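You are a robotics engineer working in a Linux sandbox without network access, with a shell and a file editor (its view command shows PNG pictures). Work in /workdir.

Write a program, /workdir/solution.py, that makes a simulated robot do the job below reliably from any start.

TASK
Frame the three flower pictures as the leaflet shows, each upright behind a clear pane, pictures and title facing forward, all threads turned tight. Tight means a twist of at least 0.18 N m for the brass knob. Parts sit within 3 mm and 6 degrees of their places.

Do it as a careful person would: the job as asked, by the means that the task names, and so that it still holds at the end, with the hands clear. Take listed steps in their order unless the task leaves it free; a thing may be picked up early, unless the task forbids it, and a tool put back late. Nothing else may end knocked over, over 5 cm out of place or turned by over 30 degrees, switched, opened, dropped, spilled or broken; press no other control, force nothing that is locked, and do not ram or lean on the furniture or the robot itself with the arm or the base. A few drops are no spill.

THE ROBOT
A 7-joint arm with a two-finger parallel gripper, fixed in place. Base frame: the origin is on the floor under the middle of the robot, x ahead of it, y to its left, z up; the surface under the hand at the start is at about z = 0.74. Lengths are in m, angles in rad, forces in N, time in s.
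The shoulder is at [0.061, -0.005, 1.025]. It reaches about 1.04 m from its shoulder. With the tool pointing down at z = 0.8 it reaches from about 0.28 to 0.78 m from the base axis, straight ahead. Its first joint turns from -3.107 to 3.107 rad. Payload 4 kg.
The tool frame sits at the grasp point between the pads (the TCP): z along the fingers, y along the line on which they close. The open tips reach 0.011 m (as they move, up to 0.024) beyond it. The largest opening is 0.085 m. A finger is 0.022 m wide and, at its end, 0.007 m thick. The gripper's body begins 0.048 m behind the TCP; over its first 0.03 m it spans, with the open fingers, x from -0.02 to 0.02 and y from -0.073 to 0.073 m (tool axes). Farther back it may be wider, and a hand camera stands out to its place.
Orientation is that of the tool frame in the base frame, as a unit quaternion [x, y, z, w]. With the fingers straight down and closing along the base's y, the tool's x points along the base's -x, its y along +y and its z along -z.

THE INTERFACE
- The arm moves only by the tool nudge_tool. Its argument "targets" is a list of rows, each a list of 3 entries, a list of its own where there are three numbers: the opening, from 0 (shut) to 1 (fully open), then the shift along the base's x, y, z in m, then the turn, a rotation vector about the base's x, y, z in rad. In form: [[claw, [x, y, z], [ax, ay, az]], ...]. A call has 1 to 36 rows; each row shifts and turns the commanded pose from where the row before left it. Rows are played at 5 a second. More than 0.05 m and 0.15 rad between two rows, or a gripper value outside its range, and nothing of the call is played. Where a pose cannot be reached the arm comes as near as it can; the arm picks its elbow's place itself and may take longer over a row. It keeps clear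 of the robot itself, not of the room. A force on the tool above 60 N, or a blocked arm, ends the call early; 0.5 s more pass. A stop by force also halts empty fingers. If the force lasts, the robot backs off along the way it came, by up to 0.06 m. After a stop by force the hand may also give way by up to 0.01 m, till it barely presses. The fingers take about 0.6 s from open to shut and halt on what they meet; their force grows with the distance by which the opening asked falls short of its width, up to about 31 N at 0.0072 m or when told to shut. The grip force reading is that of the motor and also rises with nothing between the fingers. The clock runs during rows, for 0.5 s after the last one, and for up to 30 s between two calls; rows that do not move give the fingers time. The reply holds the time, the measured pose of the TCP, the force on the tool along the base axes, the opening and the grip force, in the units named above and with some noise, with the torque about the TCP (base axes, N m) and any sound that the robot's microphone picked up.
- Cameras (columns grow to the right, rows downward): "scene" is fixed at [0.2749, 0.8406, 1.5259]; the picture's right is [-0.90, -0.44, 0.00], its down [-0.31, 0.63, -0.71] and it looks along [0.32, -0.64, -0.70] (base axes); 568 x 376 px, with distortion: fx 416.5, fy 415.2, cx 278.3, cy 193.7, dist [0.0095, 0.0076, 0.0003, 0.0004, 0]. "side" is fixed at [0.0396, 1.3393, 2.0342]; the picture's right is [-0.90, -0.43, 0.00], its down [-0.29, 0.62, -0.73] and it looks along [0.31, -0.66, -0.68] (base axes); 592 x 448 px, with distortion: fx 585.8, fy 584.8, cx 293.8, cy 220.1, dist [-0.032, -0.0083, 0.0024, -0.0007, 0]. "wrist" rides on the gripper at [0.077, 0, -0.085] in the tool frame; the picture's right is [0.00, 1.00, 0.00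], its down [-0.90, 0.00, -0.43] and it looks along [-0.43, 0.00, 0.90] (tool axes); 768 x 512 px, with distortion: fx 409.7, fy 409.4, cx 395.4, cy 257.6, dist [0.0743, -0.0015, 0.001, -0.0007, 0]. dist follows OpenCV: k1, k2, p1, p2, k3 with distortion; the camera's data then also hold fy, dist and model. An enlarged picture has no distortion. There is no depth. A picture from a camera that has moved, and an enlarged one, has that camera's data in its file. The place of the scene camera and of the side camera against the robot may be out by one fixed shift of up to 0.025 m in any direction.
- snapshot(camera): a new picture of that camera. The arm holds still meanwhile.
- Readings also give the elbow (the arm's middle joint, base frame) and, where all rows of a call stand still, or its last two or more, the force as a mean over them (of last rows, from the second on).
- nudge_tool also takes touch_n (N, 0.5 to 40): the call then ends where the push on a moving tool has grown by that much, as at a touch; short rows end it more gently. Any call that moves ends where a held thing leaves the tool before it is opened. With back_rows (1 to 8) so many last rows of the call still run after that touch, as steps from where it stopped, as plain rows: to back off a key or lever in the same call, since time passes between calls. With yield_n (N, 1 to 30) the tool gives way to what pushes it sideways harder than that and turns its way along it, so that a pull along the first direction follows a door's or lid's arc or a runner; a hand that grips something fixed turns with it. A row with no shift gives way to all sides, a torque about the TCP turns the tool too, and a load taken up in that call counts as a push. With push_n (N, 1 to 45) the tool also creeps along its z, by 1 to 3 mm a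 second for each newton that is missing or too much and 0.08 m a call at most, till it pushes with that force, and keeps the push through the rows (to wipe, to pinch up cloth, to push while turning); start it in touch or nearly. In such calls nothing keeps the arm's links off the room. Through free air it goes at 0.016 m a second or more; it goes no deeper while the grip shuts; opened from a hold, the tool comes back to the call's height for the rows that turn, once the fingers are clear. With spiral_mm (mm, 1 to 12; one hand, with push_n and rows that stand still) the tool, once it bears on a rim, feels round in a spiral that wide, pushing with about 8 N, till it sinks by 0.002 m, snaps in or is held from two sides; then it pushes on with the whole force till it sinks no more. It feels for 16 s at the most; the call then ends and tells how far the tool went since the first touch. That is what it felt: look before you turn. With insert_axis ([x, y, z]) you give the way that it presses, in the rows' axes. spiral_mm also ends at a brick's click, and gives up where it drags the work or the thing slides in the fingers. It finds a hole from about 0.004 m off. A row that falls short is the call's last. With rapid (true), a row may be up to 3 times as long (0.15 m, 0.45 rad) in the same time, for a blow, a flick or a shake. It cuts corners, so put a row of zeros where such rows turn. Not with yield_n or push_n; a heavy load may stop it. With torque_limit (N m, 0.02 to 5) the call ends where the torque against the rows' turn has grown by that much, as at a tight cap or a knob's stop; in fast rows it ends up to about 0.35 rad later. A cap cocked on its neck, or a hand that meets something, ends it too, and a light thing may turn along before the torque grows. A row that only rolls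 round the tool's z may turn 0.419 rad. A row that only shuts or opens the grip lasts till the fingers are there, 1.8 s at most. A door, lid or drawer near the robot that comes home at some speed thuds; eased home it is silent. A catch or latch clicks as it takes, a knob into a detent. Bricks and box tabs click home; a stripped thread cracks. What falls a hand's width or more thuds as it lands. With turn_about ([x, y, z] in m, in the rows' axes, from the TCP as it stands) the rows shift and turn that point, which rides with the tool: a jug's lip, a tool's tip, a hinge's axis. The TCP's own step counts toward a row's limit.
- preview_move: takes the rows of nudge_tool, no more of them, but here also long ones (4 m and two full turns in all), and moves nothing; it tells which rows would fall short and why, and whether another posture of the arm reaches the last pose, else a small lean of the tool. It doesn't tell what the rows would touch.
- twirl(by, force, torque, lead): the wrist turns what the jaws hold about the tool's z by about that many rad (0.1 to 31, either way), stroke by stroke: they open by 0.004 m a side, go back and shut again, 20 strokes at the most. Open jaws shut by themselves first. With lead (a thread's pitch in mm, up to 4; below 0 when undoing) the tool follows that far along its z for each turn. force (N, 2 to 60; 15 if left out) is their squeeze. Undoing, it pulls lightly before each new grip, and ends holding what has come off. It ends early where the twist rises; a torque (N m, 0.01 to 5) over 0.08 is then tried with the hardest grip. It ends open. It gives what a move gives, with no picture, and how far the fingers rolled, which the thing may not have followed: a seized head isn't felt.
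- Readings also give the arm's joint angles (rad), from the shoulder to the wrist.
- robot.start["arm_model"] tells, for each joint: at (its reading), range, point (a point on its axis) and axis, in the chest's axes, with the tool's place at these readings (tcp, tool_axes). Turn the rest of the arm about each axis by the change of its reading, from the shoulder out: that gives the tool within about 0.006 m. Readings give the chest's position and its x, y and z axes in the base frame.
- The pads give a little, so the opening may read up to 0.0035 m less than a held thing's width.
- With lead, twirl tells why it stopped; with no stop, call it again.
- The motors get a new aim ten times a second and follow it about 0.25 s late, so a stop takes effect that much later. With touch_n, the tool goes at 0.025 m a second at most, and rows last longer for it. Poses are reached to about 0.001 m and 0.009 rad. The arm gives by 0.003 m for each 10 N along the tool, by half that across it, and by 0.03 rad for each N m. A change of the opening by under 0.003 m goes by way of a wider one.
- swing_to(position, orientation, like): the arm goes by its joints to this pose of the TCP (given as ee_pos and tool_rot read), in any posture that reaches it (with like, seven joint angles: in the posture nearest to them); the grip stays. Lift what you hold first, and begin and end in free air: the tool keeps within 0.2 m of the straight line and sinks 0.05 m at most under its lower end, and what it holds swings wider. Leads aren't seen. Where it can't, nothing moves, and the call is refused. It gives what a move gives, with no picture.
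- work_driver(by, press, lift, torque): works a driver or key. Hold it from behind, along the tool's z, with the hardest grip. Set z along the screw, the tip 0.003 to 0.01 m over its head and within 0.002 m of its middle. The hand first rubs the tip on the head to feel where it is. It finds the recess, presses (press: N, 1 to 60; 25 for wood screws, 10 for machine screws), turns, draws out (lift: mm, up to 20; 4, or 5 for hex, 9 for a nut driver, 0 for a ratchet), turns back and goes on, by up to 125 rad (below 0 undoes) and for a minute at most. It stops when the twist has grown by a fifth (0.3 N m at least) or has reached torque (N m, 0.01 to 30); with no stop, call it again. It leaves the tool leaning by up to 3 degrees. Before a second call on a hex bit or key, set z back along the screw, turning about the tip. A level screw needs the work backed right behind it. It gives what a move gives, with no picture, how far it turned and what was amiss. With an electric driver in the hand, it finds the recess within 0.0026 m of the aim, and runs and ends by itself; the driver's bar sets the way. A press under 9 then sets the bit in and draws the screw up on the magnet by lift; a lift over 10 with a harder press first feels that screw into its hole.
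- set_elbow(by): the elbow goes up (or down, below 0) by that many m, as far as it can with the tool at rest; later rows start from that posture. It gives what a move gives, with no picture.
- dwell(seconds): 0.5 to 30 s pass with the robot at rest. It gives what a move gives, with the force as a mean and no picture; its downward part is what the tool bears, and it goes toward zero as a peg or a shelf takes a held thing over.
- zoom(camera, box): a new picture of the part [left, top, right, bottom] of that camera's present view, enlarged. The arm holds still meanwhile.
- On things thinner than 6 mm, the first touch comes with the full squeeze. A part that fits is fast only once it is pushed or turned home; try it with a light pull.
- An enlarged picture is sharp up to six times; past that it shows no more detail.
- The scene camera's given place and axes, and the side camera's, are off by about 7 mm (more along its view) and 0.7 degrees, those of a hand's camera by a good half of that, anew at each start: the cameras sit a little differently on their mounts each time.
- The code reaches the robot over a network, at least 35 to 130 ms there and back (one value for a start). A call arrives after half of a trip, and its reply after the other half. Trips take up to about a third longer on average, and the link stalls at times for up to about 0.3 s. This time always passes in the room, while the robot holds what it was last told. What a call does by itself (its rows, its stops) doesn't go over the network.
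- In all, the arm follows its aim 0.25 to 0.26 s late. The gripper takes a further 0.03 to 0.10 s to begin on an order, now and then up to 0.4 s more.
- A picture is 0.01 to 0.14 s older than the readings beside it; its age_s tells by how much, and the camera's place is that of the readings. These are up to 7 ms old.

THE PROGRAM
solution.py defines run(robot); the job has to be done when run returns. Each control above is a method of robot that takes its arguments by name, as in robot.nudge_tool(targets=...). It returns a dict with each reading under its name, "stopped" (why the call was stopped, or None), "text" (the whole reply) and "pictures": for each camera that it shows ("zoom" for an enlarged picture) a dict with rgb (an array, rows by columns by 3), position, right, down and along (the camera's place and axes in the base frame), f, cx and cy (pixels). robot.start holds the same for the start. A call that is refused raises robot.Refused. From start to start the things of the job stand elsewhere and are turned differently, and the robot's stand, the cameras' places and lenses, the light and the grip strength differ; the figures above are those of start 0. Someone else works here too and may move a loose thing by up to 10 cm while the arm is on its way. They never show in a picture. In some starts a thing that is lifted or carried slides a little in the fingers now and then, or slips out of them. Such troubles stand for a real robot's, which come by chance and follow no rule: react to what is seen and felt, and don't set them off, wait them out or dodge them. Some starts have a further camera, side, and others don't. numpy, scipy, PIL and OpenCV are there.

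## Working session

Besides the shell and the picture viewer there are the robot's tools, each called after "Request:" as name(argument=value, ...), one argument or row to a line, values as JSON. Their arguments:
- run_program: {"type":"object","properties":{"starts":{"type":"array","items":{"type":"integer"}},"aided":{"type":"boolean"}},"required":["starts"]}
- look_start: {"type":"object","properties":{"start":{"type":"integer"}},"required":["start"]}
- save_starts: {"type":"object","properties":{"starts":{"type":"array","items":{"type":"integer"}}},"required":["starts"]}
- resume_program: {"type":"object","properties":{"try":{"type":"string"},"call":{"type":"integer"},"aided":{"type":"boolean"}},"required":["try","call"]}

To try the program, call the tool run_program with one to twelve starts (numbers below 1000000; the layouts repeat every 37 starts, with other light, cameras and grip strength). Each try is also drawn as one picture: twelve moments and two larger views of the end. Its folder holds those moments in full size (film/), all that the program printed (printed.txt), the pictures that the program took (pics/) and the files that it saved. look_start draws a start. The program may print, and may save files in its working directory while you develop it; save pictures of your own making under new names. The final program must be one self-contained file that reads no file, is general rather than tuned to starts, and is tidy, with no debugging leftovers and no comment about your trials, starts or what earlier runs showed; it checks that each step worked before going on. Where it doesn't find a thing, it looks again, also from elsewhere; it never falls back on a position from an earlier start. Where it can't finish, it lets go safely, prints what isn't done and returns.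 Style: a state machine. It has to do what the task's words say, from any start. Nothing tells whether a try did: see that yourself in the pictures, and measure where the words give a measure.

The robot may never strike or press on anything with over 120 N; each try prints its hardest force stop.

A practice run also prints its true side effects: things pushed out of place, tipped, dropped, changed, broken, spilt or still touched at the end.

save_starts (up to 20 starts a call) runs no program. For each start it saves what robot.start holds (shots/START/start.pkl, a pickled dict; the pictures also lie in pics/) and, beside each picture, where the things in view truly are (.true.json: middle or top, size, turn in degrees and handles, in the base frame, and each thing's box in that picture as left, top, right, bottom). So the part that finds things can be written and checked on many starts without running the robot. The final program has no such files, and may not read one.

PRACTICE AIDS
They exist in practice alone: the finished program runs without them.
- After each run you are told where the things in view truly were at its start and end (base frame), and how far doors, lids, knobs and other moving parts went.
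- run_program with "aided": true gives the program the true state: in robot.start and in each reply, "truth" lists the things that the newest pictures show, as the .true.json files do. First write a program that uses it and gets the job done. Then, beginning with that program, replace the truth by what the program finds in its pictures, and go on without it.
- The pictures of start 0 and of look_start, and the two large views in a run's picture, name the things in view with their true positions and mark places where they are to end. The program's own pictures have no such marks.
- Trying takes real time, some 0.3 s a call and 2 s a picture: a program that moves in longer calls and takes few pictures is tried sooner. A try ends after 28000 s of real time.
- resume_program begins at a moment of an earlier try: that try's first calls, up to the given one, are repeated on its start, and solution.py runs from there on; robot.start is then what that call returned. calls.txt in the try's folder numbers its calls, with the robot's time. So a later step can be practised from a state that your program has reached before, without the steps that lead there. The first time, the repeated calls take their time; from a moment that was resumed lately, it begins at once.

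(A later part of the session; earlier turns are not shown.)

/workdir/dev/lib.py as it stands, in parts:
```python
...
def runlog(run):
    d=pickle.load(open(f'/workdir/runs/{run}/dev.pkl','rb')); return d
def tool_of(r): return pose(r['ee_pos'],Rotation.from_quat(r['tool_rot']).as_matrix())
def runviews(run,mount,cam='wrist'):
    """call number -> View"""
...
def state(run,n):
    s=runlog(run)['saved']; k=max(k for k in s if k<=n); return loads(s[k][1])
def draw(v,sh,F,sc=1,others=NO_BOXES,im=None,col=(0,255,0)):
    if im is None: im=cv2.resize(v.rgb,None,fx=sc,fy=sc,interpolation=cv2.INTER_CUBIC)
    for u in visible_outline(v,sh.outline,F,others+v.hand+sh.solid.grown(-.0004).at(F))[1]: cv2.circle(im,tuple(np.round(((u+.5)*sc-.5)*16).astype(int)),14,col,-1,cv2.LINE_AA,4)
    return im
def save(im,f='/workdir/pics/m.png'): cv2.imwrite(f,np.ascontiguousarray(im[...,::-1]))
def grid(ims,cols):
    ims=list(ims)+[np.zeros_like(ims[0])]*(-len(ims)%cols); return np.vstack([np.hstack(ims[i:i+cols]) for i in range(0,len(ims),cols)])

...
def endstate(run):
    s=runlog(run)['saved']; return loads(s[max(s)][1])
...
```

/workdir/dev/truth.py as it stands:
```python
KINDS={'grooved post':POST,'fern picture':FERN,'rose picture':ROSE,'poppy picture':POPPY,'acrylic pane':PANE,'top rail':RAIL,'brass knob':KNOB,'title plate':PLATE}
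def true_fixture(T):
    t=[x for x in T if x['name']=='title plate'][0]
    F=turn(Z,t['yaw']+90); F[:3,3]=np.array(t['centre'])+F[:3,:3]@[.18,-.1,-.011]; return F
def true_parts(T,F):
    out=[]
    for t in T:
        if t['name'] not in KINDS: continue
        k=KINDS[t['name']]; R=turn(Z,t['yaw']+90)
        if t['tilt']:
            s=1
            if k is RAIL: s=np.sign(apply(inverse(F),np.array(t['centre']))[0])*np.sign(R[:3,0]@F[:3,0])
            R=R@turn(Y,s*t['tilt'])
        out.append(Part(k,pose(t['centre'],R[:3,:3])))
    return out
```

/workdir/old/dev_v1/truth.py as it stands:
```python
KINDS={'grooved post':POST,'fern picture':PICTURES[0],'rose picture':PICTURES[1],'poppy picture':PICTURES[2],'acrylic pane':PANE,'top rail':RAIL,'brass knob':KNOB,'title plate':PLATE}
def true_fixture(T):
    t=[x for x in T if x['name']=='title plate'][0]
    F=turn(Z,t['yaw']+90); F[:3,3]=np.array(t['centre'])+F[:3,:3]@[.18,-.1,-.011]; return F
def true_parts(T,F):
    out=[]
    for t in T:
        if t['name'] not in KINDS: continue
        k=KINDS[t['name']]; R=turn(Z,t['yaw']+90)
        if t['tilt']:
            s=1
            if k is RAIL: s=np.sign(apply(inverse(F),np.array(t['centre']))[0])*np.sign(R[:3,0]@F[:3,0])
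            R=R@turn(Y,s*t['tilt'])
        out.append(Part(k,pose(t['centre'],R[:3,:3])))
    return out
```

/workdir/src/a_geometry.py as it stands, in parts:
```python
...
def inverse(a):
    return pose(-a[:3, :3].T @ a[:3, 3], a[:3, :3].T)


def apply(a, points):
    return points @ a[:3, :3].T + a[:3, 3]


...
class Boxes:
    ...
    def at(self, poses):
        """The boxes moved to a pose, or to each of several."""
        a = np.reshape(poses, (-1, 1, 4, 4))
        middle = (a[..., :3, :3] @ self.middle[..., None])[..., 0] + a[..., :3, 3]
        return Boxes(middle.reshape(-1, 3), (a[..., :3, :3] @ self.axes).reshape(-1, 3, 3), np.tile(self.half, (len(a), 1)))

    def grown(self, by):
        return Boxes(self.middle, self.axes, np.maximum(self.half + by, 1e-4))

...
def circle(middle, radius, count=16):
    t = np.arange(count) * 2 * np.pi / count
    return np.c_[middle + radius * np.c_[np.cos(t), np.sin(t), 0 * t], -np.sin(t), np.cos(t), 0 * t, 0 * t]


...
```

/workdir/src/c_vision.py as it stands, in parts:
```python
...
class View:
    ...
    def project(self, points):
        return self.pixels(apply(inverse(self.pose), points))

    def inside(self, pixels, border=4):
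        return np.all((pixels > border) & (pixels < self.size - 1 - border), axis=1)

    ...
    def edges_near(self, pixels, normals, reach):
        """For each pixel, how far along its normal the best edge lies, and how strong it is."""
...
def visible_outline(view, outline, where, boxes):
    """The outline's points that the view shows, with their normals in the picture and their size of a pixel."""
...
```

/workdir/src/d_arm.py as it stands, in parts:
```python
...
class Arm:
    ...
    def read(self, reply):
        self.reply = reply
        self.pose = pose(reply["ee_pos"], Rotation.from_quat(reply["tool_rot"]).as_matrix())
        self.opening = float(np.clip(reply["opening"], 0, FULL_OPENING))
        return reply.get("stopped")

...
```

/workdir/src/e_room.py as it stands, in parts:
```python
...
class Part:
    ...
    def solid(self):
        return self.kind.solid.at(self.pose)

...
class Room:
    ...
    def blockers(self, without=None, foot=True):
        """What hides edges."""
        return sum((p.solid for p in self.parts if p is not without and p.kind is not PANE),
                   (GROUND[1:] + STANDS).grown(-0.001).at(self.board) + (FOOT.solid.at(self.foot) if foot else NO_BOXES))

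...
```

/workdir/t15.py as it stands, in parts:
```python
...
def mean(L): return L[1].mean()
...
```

```bash
cd /workdir && grep -n "SETBACK" runs/019_start{0,1,3,4,6,7,8,9,10}/notes.txt | cut -c6-220; grep -n "left the tool\|slipped" runs/01[4-8]_start*/notes.txt | cut -c6-200
```

```text
019_start0/notes.txt:66:#108 t243 SETBACK in verify the post is not where it was put
019_start0/notes.txt:77:#118 t267 SETBACK in approach the post is not where it was
019_start0/notes.txt:90:#128 t293 SETBACK in approach the post is not where it was
019_start0/notes.txt:151:#221 t463 SETBACK in approach the poppy picture is not where it was
019_start0/notes.txt:160:#225 t469 SETBACK in approach the poppy picture is not where it was
019_start0/notes.txt:229:#330 t630 SETBACK in approach the top rail is not where it was
019_start0/notes.txt:332:#546 t1042 SETBACK in verify the title plate is not where it was put
019_start1/notes.txt:67:#101 t247 SETBACK in approach the post is not where it was
019_start1/notes.txt:80:#113 t279 SETBACK in approach the post is not where it was
019_start1/notes.txt:92:#124 t303 SETBACK in carry the arm was stopped in row 1: the held thing left the tool; the commanded pose is now the measured one
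019_start1/notes.txt:196:#292 t598 SETBACK in approach the pane is not where it was
019_start1/notes.txt:252:#374 t767 SETBACK in approach the pane is not where it was
019_start3/notes.txt:71:#109 t235 SETBACK in verify the post is not where it was put
019_start3/notes.txt:82:#119 t265 SETBACK in approach the post is not where it was
019_start3/notes.txt:133:#203 t445 SETBACK in approach the rose picture is not where it was
019_start3/notes.txt:155:#228 t481 SETBACK in approach the poppy picture is not where it was
019_start3/notes.txt:164:#232 t484 SETBACK in approach the poppy picture is not where it was
019_start4/notes.txt:81:#120 t257 SETBACK in verify the post is not where it was put
019_start4/notes.txt:92:#130 t282 SETBACK in approach the post is not where it was
019_start4/notes.txt:103:#141 t301 SETBACK in grasp the fingers missed the post
019_start4/notes.txt:114:#154 t333 SETBACK in approach the post is not where it was
019_start4/notes.txt:285:#545 t950 SETBACK in tighten the knob slipped out of the fingers
019_start4/notes.txt:291:#558 t976 SETBACK in reach_for_knob the fingers missed the knob
019_start6/notes.txt:69:#117 t297 SETBACK in verify the post is not where it was put
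019_start6/notes.txt:134:#220 t514 SETBACK in carry the arm was stopped in row 13: the held thing left the tool; the commanded pose is now the measured one
019_start7/notes.txt:40:#60 t142 SETBACK in carry the arm was stopped in row 6: the held thing left the tool; the commanded pose is now the measured one
019_start7/notes.txt:137:#218 t430 SETBACK in approach the rose picture is not where it was
019_start7/notes.txt:157:#241 t463 SETBACK in approach the poppy picture is not where it was
019_start7/notes.txt:166:#245 t466 SETBACK in approach the poppy picture is not where it was
019_start7/notes.txt:178:#257 t489 SETBACK in carry the arm was stopped in row 36: the held thing left the tool; the commanded pose is now the measured one
019_start8/notes.txt:49:#80 t175 SETBACK in verify the post is not where it was put
019_start8/notes.txt:60:#93 t216 SETBACK in approach the post is not where it was
019_start9/notes.txt:36:#60 t158 SETBACK in try_again the post slipped out of the fingers
019_start9/notes.txt:67:#113 t286 SETBACK in carry the arm was stopped in row 15: the held thing left the tool; the commanded pose is now the measured one
019_start9/notes.txt:245:#461 t879 SETBACK in release the arm fell short
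019_start9/notes.txt:322:#614 t1140 SETBACK in try_again the title plate does not go in
019_start10/notes.txt:79:#122 t245 SETBACK in carry the arm was stopped in row 13: the held thing left the tool; the commanded pose is now the measured one
019_start10/notes.txt:111:#169 t353 SETBACK in carry the arm was stopped in row 8: the held thing left the tool; the commanded pose is now the measured one
019_start10/notes.txt:159:#245 t515 SETBACK in carry the arm was stopped in row 17: the held thing left the tool; the commanded pose is now the measured one
014_start1/notes.txt:55:#91 t206 SETBACK in carry the arm did not get there (stopped in row 30: the held thing left the tool; the commanded pose is now the measured one)
015_start1/notes.txt:193:#314 t634 SETBACK in grasp the top rail slipped out of the fingers
015_start1/notes.txt:337:#511 t957 SETBACK in grasp the knob slipped out of the fingers
015_start1/notes.txt:1103:#2701 t4122    down 3.976 1.996 -0.564 [-0.783 -1.598 -0.311] [1.4, 2.4, 0.6] [-0.04, 0.0, -0.02] 0.026 5.500 stopped in row 6: the held thing left the tool; the command
015_start1/notes.txt:1115:#2737 t4165    down 4.009 0.509 -0.713 [ 0.484 -0.499  1.287] [-1.8, 1.5, 0.9] [0.01, 0.0, 0.04] 0.026 5.400 stopped in row 3: the held thing left the tool; the commande
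015_start2/notes.txt:226:#364 t739    down 4.046 1.525 4.441 [-0.048 -0.848  0.26 ] [-1.1, -0.4, -0.2] [-0.01, -0.02, 0.0] 0.026 2.300 stopped in row 5: the held thing left the tool; the commande
015_start2/notes.txt:236:#392 t787    down 4.041 1.530 2.859 [-0.66  -1.716 -0.197] [0.7, 0.2, -0.2] [-0.02, -0.02, -0.04] 0.026 1.900 stopped in row 5: the held thing left the tool; the commande
015_start2/notes.txt:242:#410 t813    down 4.306 1.785 2.574 [-0.27   0.21   0.233] [0.8, -0.1, -0.3] [-0.06, -0.02, -0.01] 0.025 2.300 stopped in row 6: the held thing left the tool; the command
015_start2/notes.txt:250:#433 t848    down 4.053 1.472 1.668 [-0.668 -0.323  0.041] [-0.4, -1.7, 0.2] [-0.07, -0.02, -0.07] 0.026 2.300 stopped in row 5: the held thing left the tool; the command
015_start2/notes.txt:260:#461 t895    down 4.051 1.332 0.135 [-0.739 -0.139  0.072] [0.1, -1.0, -1.2] [-0.01, -0.01, -0.04] 0.026 1.400 stopped in row 5: the held thing left the tool; the command
015_start2/notes.txt:286:#538 t1027    down 4.686 3.849 -3.287 [-1.23   0.283 -0.819] [-1.2, 0.1, 0.0] [-0.04, 0.03, 0.01] 0.027 4.400 stopped in row 11: the held thing left the tool; the command
015_start2/notes.txt:298:#574 t1085    down 4.685 2.332 -4.393 [-0.167 -0.26   0.101] [-0.8, 0.0, -0.7] [-0.02, 0.0, -0.01] 0.026 2.500 stopped in row 7: the held thing left the tool; the command
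015_start2/notes.txt:304:#592 t1109    down 4.250 1.822 -4.683 [-0.054 -0.381  0.013] [-0.1, -0.7, 0.1] [0.01, -0.03, -0.01] 0.026 2.200 stopped in row 6: the held thing left the tool; the comman
015_start2/notes.txt:414:#905 t1548    down 4.084 2.413 1.251 [ 1.017 -0.039  0.909] [-0.2, 0.1, -0.3] [0.03, -0.01, 0.01] 0.026 1.900 stopped in row 7: the held thing left the tool; the commande
015_start2/notes.txt:434:#967 t1632    down 4.158 2.324 0.807 [ 0.297 -0.201  0.873] [0.1, -0.5, 0.3] [-0.01, 0.01, -0.03] 0.025 2.200 stopped in row 7: the held thing left the tool; the commande
015_start2/notes.txt:444:#995 t1684    down 4.062 2.344 -0.893 [-0.123 -0.301 -0.162] [-1.1, -0.8, -0.4] [0.02, -0.02, -0.03] 0.026 1.700 stopped in row 7: the held thing left the tool; the comma
015_start2/notes.txt:484:#1116 t1860    down 4.058 1.778 -4.020 [0.335 0.456 0.356] [-0.1, -0.4, 0.8] [0.01, 0.02, 0.0] 0.026 3.400 stopped in row 6: the held thing left the tool; the commanded p
015_start2/notes.txt:490:#1134 t1881    down 4.116 0.255 -4.060 [ 0.093 -0.287  0.55 ] [1.3, 1.4, 1.2] [0.0, 0.02, 0.0] 0.026 3.200 stopped in row 2: the held thing left the tool; the commanded p
015_start2/notes.txt:520:#1216 t2002    down 4.400 1.320 2.226 [0.037 0.167 0.096] [0.5, 0.0, -0.9] [0.01, 0.0, -0.02] 0.026 2.300 stopped in row 4: the held thing left the tool; the commanded po
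015_start2/notes.txt:526:#1234 t2023    down 4.444 1.471 1.992 [0.081 0.087 0.448] [-0.6, -0.9, -0.6] [-0.01, -0.02, 0.03] 0.026 2.400 stopped in row 5: the held thing left the tool; the commande
015_start2/notes.txt:532:#1252 t2046    down 4.369 1.134 1.812 [ 0.45  -1.15   0.742] [0.4, -1.3, -0.1] [-0.04, 0.01, -0.02] 0.026 2.400 stopped in row 4: the held thing left the tool; the comman
015_start2/notes.txt:544:#1288 t2090    down 4.432 1.345 1.547 [0.279 0.072 1.075] [1.2, -1.5, 0.2] [-0.05, -0.03, -0.01] 0.026 2.900 stopped in row 5: the held thing left the tool; the commanded
015_start2/notes.txt:550:#1306 t2113    down 4.365 1.240 1.349 [0.13  0.035 0.469] [0.0, 0.3, 0.7] [0.03, -0.01, -0.03] 0.026 2.800 stopped in row 4: the held thing left the tool; the commanded p
015_start2/notes.txt:556:#1324 t2134    down 4.446 1.273 1.147 [0.003 0.325 1.062] [-0.2, -0.1, -1.5] [0.0, 0.04, -0.03] 0.026 3.000 stopped in row 5: the held thing left the tool; the commanded 
015_start2/notes.txt:562:#1342 t2158    down 4.381 1.360 0.930 [ 0.204 -0.     0.744] [-0.5, -0.6, -0.6] [-0.04, 0.03, 0.0] 0.026 2.300 stopped in row 4: the held thing left the tool; the command
015_start2/notes.txt:568:#1360 t2181    down 4.466 1.346 0.716 [ 0.088 -0.42   0.726] [-0.4, -0.8, 0.9] [0.0, -0.01, 0.02] 0.026 2.300 stopped in row 5: the held thing left the tool; the commande
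015_start2/notes.txt:574:#1378 t2203    down 4.440 1.339 0.503 [0.013 0.335 0.619] [-0.6, -1.1, 1.0] [-0.07, 0.02, -0.02] 0.026 2.800 stopped in row 5: the held thing left the tool; the commanded
015_start2/notes.txt:580:#1396 t2225    down 4.461 1.332 0.291 [ 0.255 -0.091  0.401] [-0.5, -1.5, -0.9] [0.0, 0.0, -0.02] 0.026 3.100 stopped in row 5: the held thing left the tool; the commande
015_start2/notes.txt:586:#1414 t2248    down 4.411 1.271 0.089 [ 0.016 -0.479 -0.975] [-0.7, -0.9, -0.6] [-0.01, -0.04, -0.02] 0.026 2.100 stopped in row 5: the held thing left the tool; the comm
015_start2/notes.txt:592:#1432 t2271    down 4.461 1.180 -0.099 [-0.045  0.631  0.432] [1.5, -0.7, 0.2] [-0.04, -0.02, -0.01] 0.026 2.500 stopped in row 4: the held thing left the tool; the comma
015_start2/notes.txt:598:#1450 t2294    down 4.405 1.140 -0.281 [-0.077  0.594  0.604] [-0.4, -0.3, 0.1] [-0.03, 0.01, 0.01] 0.026 2.100 stopped in row 4: the held thing left the tool; the comman
015_start2/notes.txt:734:#1843 t2884    down 4.365 0.338 -1.126 [ 0.091 -0.092  0.722] [0.7, 1.4, 0.4] [0.04, -0.06, -0.03] 0.026 2.500 stopped in row 2: the held thing left the tool; the command
015_start2/notes.txt:758:#1915 t2995    down 4.325 0.333 -2.770 [ 1.656 -0.868  1.326] [-0.8, -0.7, -0.2] [-0.03, 0.05, -0.03] 0.026 2.700 stopped in row 2: the held thing left the tool; the comm
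015_start2/notes.txt:824:#2105 t3292    down 4.079 0.251 0.911 [ 0.377 -0.327  0.576] [0.1, 0.2, 0.1] [-0.03, -0.01, -0.03] 0.026 3.000 stopped in row 2: the held thing left the tool; the command
015_start2/notes.txt:920:#2385 t3734    down 4.309 1.452 1.051 [-0.902  0.74   0.421] [-0.5, -2.4, 0.5] [-0.06, 0.02, -0.06] 0.025 2.500 stopped in row 5: the held thing left the tool; the comman
015_start2/notes.txt:926:#2403 t3758    down 4.606 1.503 0.812 [-0.594 -0.631 -0.143] [0.1, -0.6, 0.0] [-0.02, 0.01, 0.0] 0.026 2.500 stopped in row 5: the held thing left the tool; the commanded
015_start2/notes.txt:932:#2421 t3781    down 4.444 1.329 0.600 [-0.544  0.766  0.346] [1.0, 0.4, 0.5] [-0.02, -0.04, -0.04] 0.026 2.300 stopped in row 5: the held thing left the tool; the command
015_start2/notes.txt:938:#2439 t3804    down 4.449 1.225 0.405 [-0.469  0.165  0.341] [-0.5, 0.4, 0.9] [-0.01, -0.03, -0.01] 0.026 2.300 stopped in row 4: the held thing left the tool; the comman
015_start2/notes.txt:944:#2457 t3826    down 4.453 1.194 0.215 [-0.096 -1.342  0.05 ] [1.1, 0.0, 0.1] [0.02, 0.05, -0.05] 0.026 2.200 stopped in row 4: the held thing left the tool; the commanded
015_start2/notes.txt:950:#2475 t3848    down 4.442 1.128 0.036 [-0.004 -0.158  0.368] [0.3, -0.9, -0.4] [-0.02, 0.0, -0.06] 0.026 2.300 stopped in row 4: the held thing left the tool; the command
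015_start2/notes.txt:956:#2493 t3870    down 4.451 1.365 -0.182 [-0.296  0.051  0.333] [0.8, 0.1, -0.8] [0.01, -0.01, -0.02] 0.026 2.500 stopped in row 4: the held thing left the tool; the comman
015_start2/notes.txt:962:#2511 t3893    down 4.454 1.279 -0.385 [-0.223  0.222  0.441] [-0.8, -0.4, 0.6] [-0.02, -0.03, -0.01] 0.026 1.500 stopped in row 5: the held thing left the tool; the comm
015_start2/notes.txt:986:#2583 t4006    down 4.740 1.027 -2.528 [ 0.316 -0.009  0.262] [0.1, 0.0, -0.3] [0.0, 0.02, -0.01] 0.026 2.300 stopped in row 3: the held thing left the tool; the commande
015_start2/notes.txt:992:#2601 t4027    down 4.479 0.684 -2.637 [ 0.328 -0.156  0.566] [0.6, 0.2, -0.1] [-0.03, 0.0, -0.06] 0.026 2.700 stopped in row 3: the held thing left the tool; the command
015_start2/notes.txt:998:#2619 t4050    down 4.514 1.275 -2.840 [-0.11   0.374  0.161] [-0.3, -1.5, -0.7] [-0.02, 0.0, -0.01] 0.026 2.900 stopped in row 5: the held thing left the tool; the comma
015_start2/notes.txt:1004:#2637 t4073    down 4.473 1.137 -3.021 [ 0.098  0.005 -0.145] [1.3, -0.2, -0.6] [0.02, 0.01, -0.03] 0.026 2.600 stopped in row 4: the held thing left the tool; the comma
015_start2/notes.txt:1010:#2655 t4095    down 4.477 1.425 -3.248 [-0.031  0.103  0.348] [0.4, -0.6, -1.5] [-0.02, -0.06, 0.01] 0.026 2.100 stopped in row 5: the held thing left the tool; the comm
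015_start2/notes.txt:1112:#2953 t4467    down 4.362 0.671 1.495 [ 0.363 -0.366  0.153] [0.1, 1.1, 0.2] [0.01, -0.06, -0.02] 0.026 5.100 stopped in row 3: the held thing left the tool; the command
015_start2/notes.txt:1322:#3556 t5416    down 4.281 2.628 0.884 [ 0.52  -0.204 -0.689] [-0.3, -1.2, 0.5] [-0.02, 0.01, 0.0] 0.026 3.200 stopped in row 8: the held thing left the tool; the command
015_start2/notes.txt:1330:#3579 t5461    down 4.254 3.887 -0.416 [ 0.597 -1.332  0.426] [1.0, 0.8, 0.2] [0.03, 0.01, -0.03] 0.025 2.300 stopped in row 11: the held thing left the tool; the comman
015_start2/notes.txt:1342:#3615 t5514    down 4.379 0.281 -1.163 [ 0.147 -0.398  0.426] [-0.4, -0.1, 0.9] [0.02, 0.03, -0.03] 0.026 2.400 stopped in row 2: the held thing left the tool; the comma
015_start2/notes.txt:1354:#3651 t5555    down 4.617 0.386 -1.318 [ 0.896 -0.863 -0.273] [0.6, 1.0, -0.2] [-0.01, 0.03, 0.0] 0.026 3.000 stopped in row 2: the held thing left the tool; the command
015_start2/notes.txt:1360:#3669 t5576    down 4.631 0.712 -1.431 [ 0.434 -0.589  0.326] [-0.2, 1.0, 0.6] [-0.01, 0.03, -0.02] 0.025 2.600 stopped in row 3: the held thing left the tool; the comma
015_start2/notes.txt:1366:#3687 t5605    down 4.250 2.654 -1.853 [-0.605 -0.869  0.525] [0.4, 2.1, -0.6] [0.04, -0.01, -0.01] 0.026 3.500 stopped in row 8: the held thing left the tool; the comma
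015_start2/notes.txt:1444:#3913 t5947    down 4.234 1.824 1.349 [ 0.708  0.278 -0.183] [0.0, 0.2, 0.6] [0.05, 0.0, -0.06] 0.025 2.100 stopped in row 6: the held thing left the tool; the commanded
015_start2/notes.txt:1450:#3931 t5969    down 4.315 1.390 1.127 [0.115 1.159 0.7  ] [0.3, 0.0, -0.6] [-0.02, 0.01, -0.02] 0.026 2.400 stopped in row 5: the held thing left the tool; the commanded
015_start2/notes.txt:1456:#3949 t5991    down 4.245 1.445 0.897 [0.135 0.25  0.164] [1.3, -0.7, -0.8] [0.03, 0.0, -0.03] 0.026 3.400 stopped in row 5: the held thing left the tool; the commanded 
015_start2/notes.txt:1490:#4049 t6136    down 4.072 1.598 -0.856 [ 0.199 -0.127  0.443] [0.5, -1.2, -0.6] [-0.01, -0.03, -0.03] 0.026 2.100 stopped in row 6: the held thing left the tool; the com
015_start2/notes.txt:1520:#4131 t6262    down 4.620 2.141 1.496 [-0.179 -0.042  0.243] [0.6, -0.5, -0.1] [-0.01, -0.03, -0.01] 0.026 2.500 stopped in row 6: the held thing left the tool; the comm
015_start2/notes.txt:1526:#4149 t6286    down 4.283 1.794 1.210 [-0.132  0.569  0.361] [0.5, -1.3, -0.3] [-0.03, 0.0, -0.01] 0.025 1.600 stopped in row 5: the held thing left the tool; the comman
015_start2/notes.txt:1532:#4167 t6308    down 4.344 0.378 1.150 [ 0.278 -0.356  0.711] [0.1, 0.2, 0.5] [0.04, 0.0, 0.02] 0.026 3.500 stopped in row 2: the held thing left the tool; the commanded 
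015_start2/notes.txt:1538:#4185 t6333    down 4.304 1.757 0.870 [-0.221  0.574  0.537] [-0.2, -1.2, 0.4] [-0.03, -0.02, -0.04] 0.026 2.000 stopped in row 5: the held thing left the tool; the comm
015_start2/notes.txt:1544:#4203 t6358    down 4.386 1.785 0.586 [0.152 0.877 0.96 ] [-0.1, -1.5, -0.1] [-0.01, 0.0, -0.03] 0.025 2.600 stopped in row 5: the held thing left the tool; the commande
015_start2/notes.txt:1550:#4221 t6382    down 4.297 1.893 0.285 [0.117 0.083 0.563] [-0.1, -1.6, 0.6] [-0.01, -0.03, -0.02] 0.026 1.600 stopped in row 6: the held thing left the tool; the command
015_start2/notes.txt:1558:#4244 t6421    down 4.133 1.595 -0.671 [-0.014 -0.162 -0.026] [-0.8, 0.3, -0.4] [0.01, 0.03, -0.03] 0.026 2.400 stopped in row 5: the held thing left the tool; the comma
015_start2/notes.txt:1564:#4262 t6445    down 4.309 1.546 -0.917 [-0.172  0.475  0.486] [0.8, -0.9, -0.1] [-0.01, 0.0, 0.01] 0.026 2.900 stopped in row 5: the held thing left the tool; the comman
015_start2/notes.txt:1570:#4280 t6468    down 4.470 1.554 -1.164 [-0.05   0.196  0.179] [-1.2, 0.4, 0.0] [0.02, 0.01, 0.0] 0.025 2.300 stopped in row 5: the held thing left the tool; the commande
015_start2/notes.txt:1576:#4298 t6492    down 4.311 1.256 -1.364 [-0.297 -0.06   0.583] [0.5, -1.5, 0.9] [-0.05, 0.0, 0.0] 0.026 3.100 stopped in row 5: the held thing left the tool; the commande
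015_start2/notes.txt:1582:#4316 t6516    down 4.425 1.592 -1.617 [-0.361  0.173  0.586] [0.5, -0.9, 0.0] [-0.01, -0.03, -0.03] 0.026 3.100 stopped in row 6: the held thing left the tool; the comm
015_start2/notes.txt:1588:#4334 t6544    down 4.332 4.320 -2.305 [-0.156 -1.008 -0.712] [0.0, -0.1, 0.4] [0.01, 0.01, -0.01] 0.026 2.200 stopped in row 11: the held thing left the tool; the comma
015_start5/notes.txt:678:#1612 t2293    down 4.414 0.407 2.923 [-0.101 -0.024 -5.601] [-0.2, -1.3, 0.7] [0.04, -0.07, 0.02] 0.025 0.100 stopped in row 2: the held thing left the tool; the command
015_start5/notes.txt:984:#2506 t3336    down 4.439 0.456 2.915 [-0.05   0.688 -3.4  ] [-0.8, -0.4, 0.7] [-0.01, 0.01, 0.0] 0.025 1.100 stopped in row 2: the held thing left the tool; the commande
015_start5/notes.txt:1002:#2560 t3395    down 4.446 0.232 2.844 [ 0.382 -0.226 -3.782] [0.1, -1.6, 1.6] [-0.07, -0.02, -0.02] 0.025 0.400 stopped in row 2: the held thing left the tool; the comma
015_start5/notes.txt:1026:#2632 t3473    down 4.414 0.294 2.629 [ 0.882 -0.181 -3.09 ] [0.2, -1.4, 1.4] [0.0, 0.03, 0.01] 0.025 1.400 stopped in row 2: the held thing left the tool; the commanded
015_start5/notes.txt:1032:#2650 t3493    down 4.418 0.351 2.573 [ 0.611  0.218 -3.088] [-0.8, -0.2, 1.7] [0.03, 0.04, -0.02] 0.025 1.200 stopped in row 2: the held thing left the tool; the comman
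015_start5/notes.txt:1038:#2668 t3512    down 4.418 0.231 2.536 [-0.375 -0.41  -3.463] [-0.3, -0.7, 1.5] [0.0, -0.03, -0.03] 0.025 0.700 stopped in row 2: the held thing left the tool; the comman
015_start5/notes.txt:1296:#3420 t4410    down 4.409 6.280 2.135 [ 0.418 -0.945 -6.127] [-0.5, -0.2, -0.5] [0.0, -0.01, 0.01] 0.028 0.000 stopped in row 1: the held thing left the tool; the comman
015_start7/notes.txt:67:#106 t265 SETBACK in align the post slipped out of the fingers
018_start2/notes.txt:188:#253 t543    down 4.058 1.536 4.017 [-0.387 -0.895 -0.267] [0.6, -0.5, 0.9] [-0.03, -0.01, 0.01] 0.025 2.100 stopped in row 5: the held thing left the tool; the commanded
```

```bash
cd /workdir && sed -n '52,92p;146,163p' runs/019_start0/notes.txt | grep -v "REFUSED\|== " | cut -c1-170; cat > t31.py <<'E'
exec(open('dev/lib.py').read())
ims=[]
for a in sys.argv[1:]:
    run,n=a.split(':'); run=run if '_' in run else '019_start'+run; n=int(n)
    S=state(run,n-1); V=runviews(run,S['arm'].mount); r=S['room']; t=S['transfer']; v=V[n]
    nm=t.part.kind.name.split()[-1]
    where=t.part.pose
    print(a,nm,where[:3,3],[(x['centre'],x['yaw'],x['tilt']) for x in v.truth if nm in x['name'] and np.linalg.norm(x['centre']-where[:3,3])<.12])
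    im=draw(v,t.part.kind,where,1,r.blockers(t.part)); ims.append(im)
save(grid(ims,2))
E
python t31.py 0:108 0:118 0:221 3:203 1:292 0:546
```

```text
#84 t194 plan  post [-0.153 -0.261  0.014] to [ 0.    -0.048  0.077] tilt 80 cost 1.200 fall 0.000 0.016
#88 t208 seen 0.857 [-1.5 1.2 -0.0 | -0 0 3]
#92 t214 at grasp False [0.5 1.2 0.0 | -1 -4 8] [0.3, -0.4, -0.1]
#93 t215 gripped 0.022 30.600 [0.5 1.2 -0.1 | -1 -2 8] [0.3, 0.0, -0.3]
#97 t225 held 1 0.740 end [-0.1 -0.1 0.6 | -1 -1 0] 0.022
#99 t226 held 2 0.736 end [-0.1 -0.1 0.7 | -1 -2 0] 0.022
#99 t226 held? 0.827 [-4.9 -0.1 -3.1 | -1 66 0]
#101 t233 over [-0.9  0.6 74.9] [ 1. -5. -2.] [0.0, 0.4, 0.3] [0.01, 0.01, 0.01]
#102 t234 over [-0.5 -0.6 73.5] [ 1. -2. -2.] [0.2, -0.4, -1.3] [-0.03, 0.01, -0.01]
#103 t235 lower 0.062 False [ 1.   0.1 61.6] [ 0.  1. -0.] [-0.6, 0.2, 0.0] [0.02, 0.07, -0.02]
#104 t238 lower 0.007 False [ 0.5 -0.2  7.9] [ 3. -8. -1.] [1.8, 1.1, 0.3] [0.03, -0.06, 0.01]
#105 t241 lower -0.003 True [ 0.2  0.5 -0.3] [ 1. -2. -2.] [0.0, -0.3, -0.4] [-0.02, -0.01, -0.04]
#108 t243 put 0.489 [0.2 0.3 0.2 | -1 0 -5] foot 0.859 [0.4 -0.5 -0.0 | -0 0 1] 0.001
#108 t243 SETBACK in verify the post is not where it was put
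#109 t246 not found: post
#115 t259 fronts []
#115 t259 placed? post 0.760 [-0.6 0.2 6.1 | -1 -6 -7]
#115 t259 plan  post [-0.001 -0.048  0.083] to [ 0.    -0.048  0.077] tilt 60 cost 0.000 fall 0.000 0.016
#118 t267 seen 0.224 [-0.3 0.0 -0.0 | -0 -0 2]
#118 t267 SETBACK in approach the post is not where it was
#118 t267 fronts []
#118 t267 placed? post 0.850 [0.3 0.2 -0.3 | -2 -1 -6]
#118 t267 not found: post
#124 t280 fronts []
#124 t280 placed? post 0.800 [0.1 0.1 0.0 | -3 -1 -12]
#124 t280 plan  post [-0.153 -0.374  0.011] to [-0.173 -0.04   0.057] tilt 85 cost 1.500 fall 0.000 0.016
#128 t293 seen 0.361 [-1.2 0.9 -0.0 | -0 -0 11]
#128 t293 SETBACK in approach the post is not where it was
#215 t456 lower 0.028 False [ 0.3 -0.1 28.1] [-4.  1. -1.] [0.8, 0.2, 0.9] [0.02, 0.01, 0.02]
#218 t459 put 0.984 [-0.1 -0.0 -0.8 | -0 -1 1] foot 0.866 [-0.3 -0.1 -0.0 | 0 0 -0] 0.000
#218 t459 plan  poppy picture [0.04  0.26  0.056] to [ 0.006 -0.096  0.076] tilt 60 cost 0.384 fall 0.048 0.016
#221 t463 seen 0.340 [0.3 -0.5 0.0 | -0 1 0]
#221 t463 SETBACK in approach the poppy picture is not where it was
#222 t464 standing pane [0.37, 0.0, 0.0]
#222 t464 fronts [(0.99, 'popp'), (0.02, 'popp'), (0.0, 'fern'), (0.0, 'rose'), (0.0, 'fern'), (0.0, 'rose'), (0.0, 'popp')]
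#222 t464 plan  poppy picture [0.04  0.26  0.056] to [ 0.006 -0.096  0.076] tilt 60 cost 1.584 fall 0.048 0.016
#225 t469 seen 0.299 [-0.1 0.3 0.0 | -0 -0 -0]
#225 t469 SETBACK in approach the poppy picture is not where it was
0:108 post [0.665 0.227 0.828] [([0.665, 0.228, 0.829], -90.0, 0), ([0.665, 0.323, 0.829], -90.0, 0)]
0:118 post [0.665 0.227 0.834] [([0.665, 0.228, 0.829], -90.0, 0), ([0.665, 0.323, 0.829], -90.0, 0)]
0:221 picture [0.705 0.535 0.807] [([0.705, 0.535, 0.808], -90.0, 0)]
3:203 picture [0.485 0.546 0.807] [([0.485, 0.545, 0.808], -90.0, 0)]
1:292 pane [ 0.325 -0.347  0.808] [([0.328, -0.349, 0.808], -135.0, 4), ([0.364, -0.385, 0.808], -135.0, 0), ([0.403, -0.424, 0.808], -135.0, 0)]
0:546 plate [0.627 0.275 0.782] [([0.627, 0.276, 0.783], -90.0, 0)]
```

View /workdir/pics/m.png

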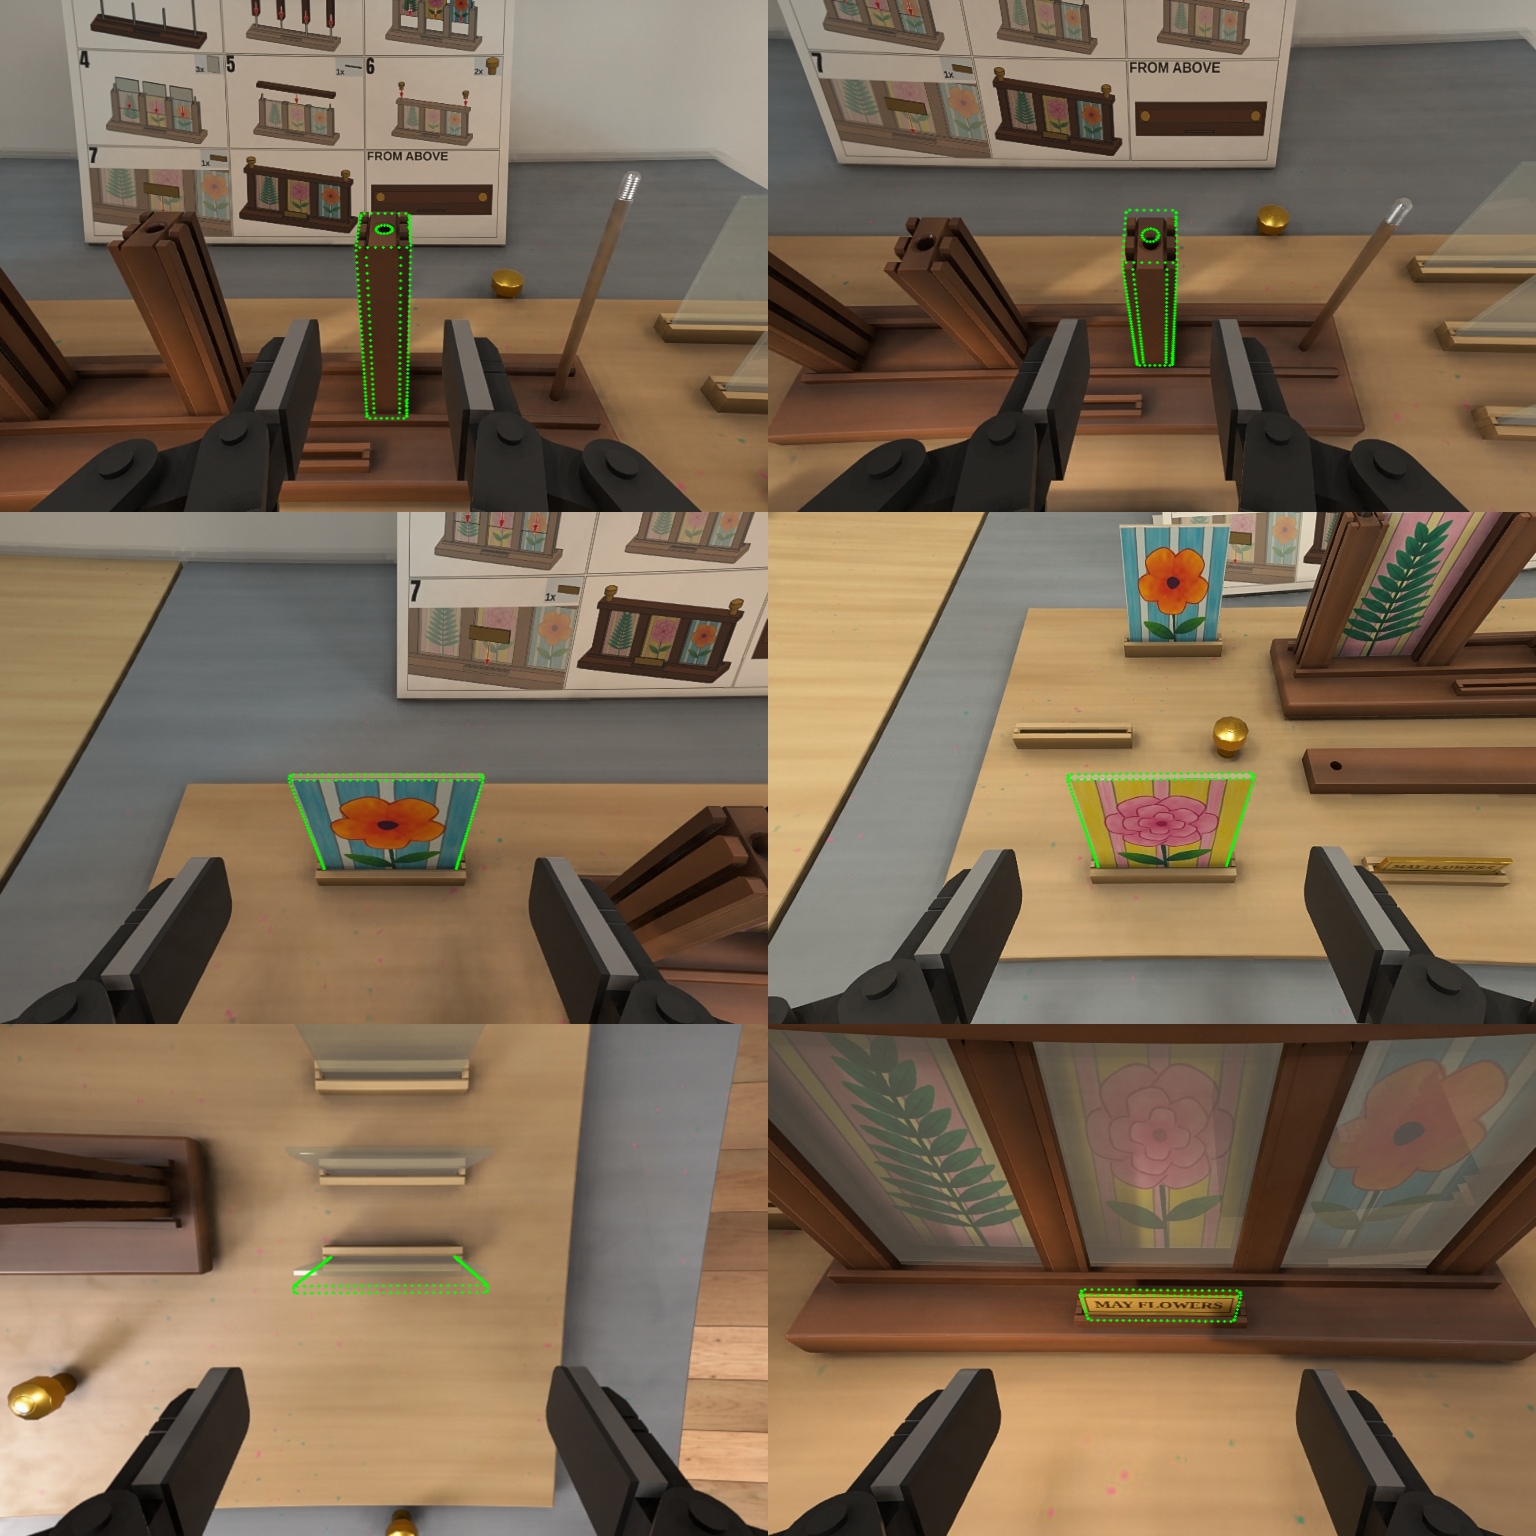

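```bash
cd /workdir && cat > t32.py <<'E'
exec(open('dev/lib.py').read())
ims=[]
for a in sys.argv[1:]:
    run,n=a.split(':'); run=run if '_' in run else '019_start'+run; n=int(n)
    S=state(run,n-1); V=runviews(run,S['arm'].mount); r=S['room']; t=S['transfer']; v=V[n]; k=t.part.kind
    where=t.part.pose; sc=4
    pts,px,nr,size=visible_outline(v,k.outline,where,r.blockers(t.part)+v.hand+k.solid.grown(-.0004).at(where))
    o,s=v.edges_near(px,nr,2.0); ok=(s>.035)&(np.abs(o*size)<1.2*np.maximum(size,.0005))
    c=np.round((px.min(0)+px.max(0))/2).astype(int); x0=np.clip(c[0]-115,0,768-230); y0=np.clip(int(px[:,1].min())-15,0,512-110)
    im=cv2.resize(v.rgb[y0:y0+110,x0:x0+230],None,fx=sc,fy=sc,interpolation=cv2.INTER_CUBIC)
    for u,g in zip(px,ok): cv2.circle(im,tuple(np.round(((u-(x0,y0)+.5)*sc-.5)*16).astype(int)),20,(0,255,0) if g else (255,0,0),-1,cv2.LINE_AA,4)
    ims.append(im); print(a,ok.mean(),np.median(size))
save(grid(ims,2))
E
python t32.py 0:108 0:128 0:221 3:203 0:330 0:546
```

```text
0:108 0.9226804123711341 0.00045866826331840866
0:128 0.12121212121212122 0.000463951138592611
0:221 0.7301587301587301 0.000427838310947472
3:203 0.8571428571428571 0.0004449518279751728
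0:330 0.5528846153846154 0.000526969113629646
0:546 0.45054945054945056 0.0004425105994236334
```

View /workdir/pics/m.png

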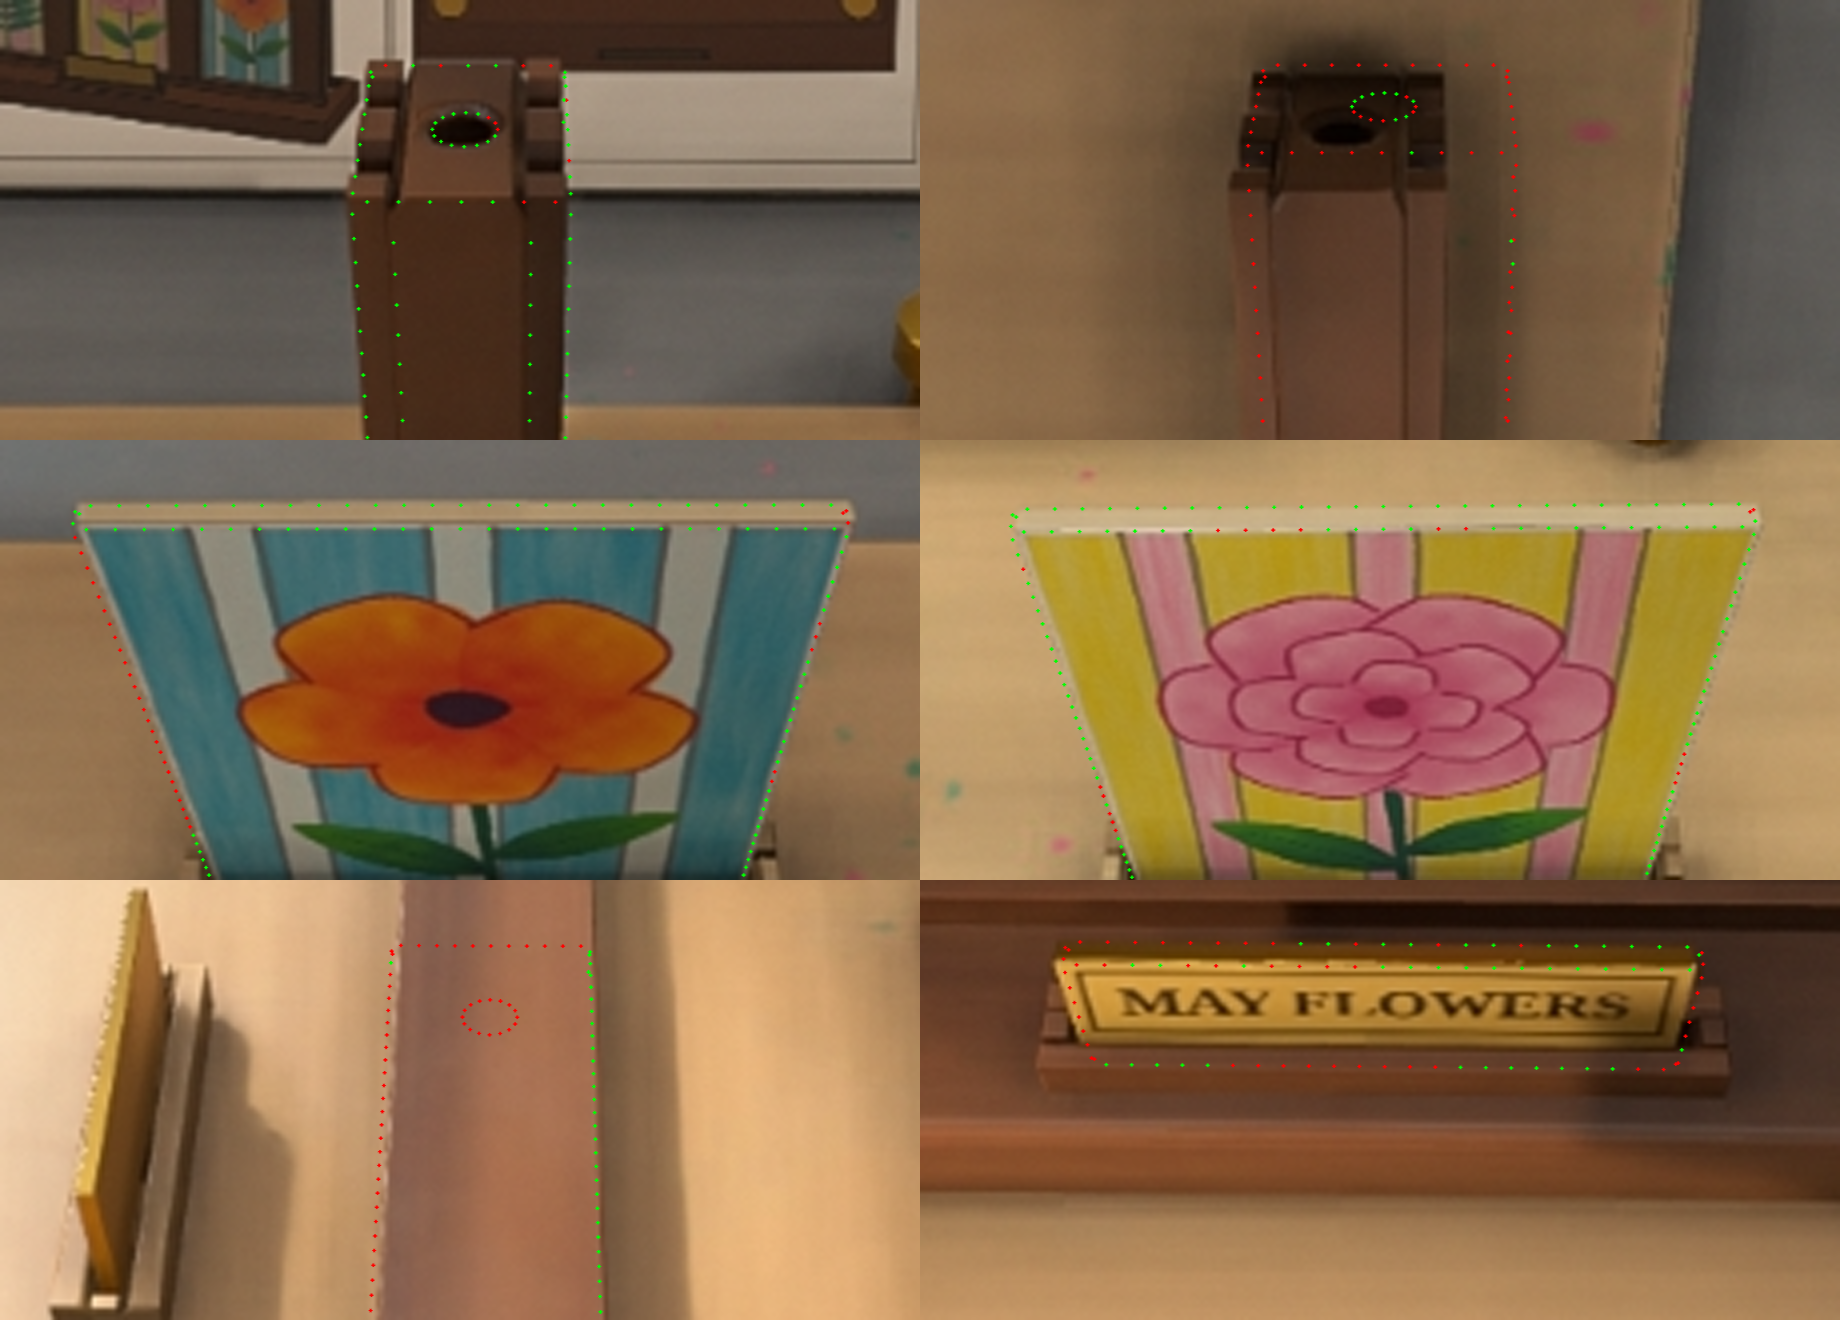

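```bash
cd /workdir && cat > t33.py <<'E'
exec(open('dev/lib.py').read())
ims=[]
for run,n,nm in (('019_start6',220,'fern'),('019_start7',257,'poppy')):
    S=endstate(run); V=runviews(run,S['arm'].mount); r=S['room']; out=[]
    for k,v in V.items():
        t=[x for x in v.truth if nm in x['name']]
        if k>n and t:
            c=np.array(t[0]['centre']); u=v.project(c[None])[0]
            if v.inside(u[None],60)[0] and len(out)<4:
                x0,y0=np.clip(u[0]-190,0,768-380).astype(int),np.clip(u[1]-150,0,512-300).astype(int); out.append(v.rgb[y0:y0+300,x0:x0+380]); tt=t[0]
    print(run,tt,apply(inverse(r.board),np.array(tt['centre'])),'lost at',apply(inverse(r.board),tool_of([c for c in runlog(run)['log'] if c[0]==n][0][3])[:3,3]))
    ims+=out+[np.zeros_like(out[0])]*(4-len(out))
save(grid(ims,4))
E
python t33.py; python -c "import cv2; print(cv2.__version__, hasattr(cv2,'createLineSegmentDetector'))"
```

```text
019_start6 {'name': 'fern picture', 'centre': [0.487, 0.677, 0.76], 'size': [0.081, 0.003, 0.112], 'yaw': -80.0, 'tilt': 92, 'foot_top_z': [0.74, 0.781]} [-0.078  0.402  0.009] lost at [-0.104  0.407  0.198]
019_start7 {'name': 'poppy picture', 'centre': [0.412, 0.618, 0.816], 'size': [0.081, 0.003, 0.112], 'yaw': -88.0, 'tilt': 24, 'foot_top_z': [0.762, 0.871]} [-0.203  0.294  0.064] lost at [-0.185  0.272  0.167]
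4.12.0 True
```

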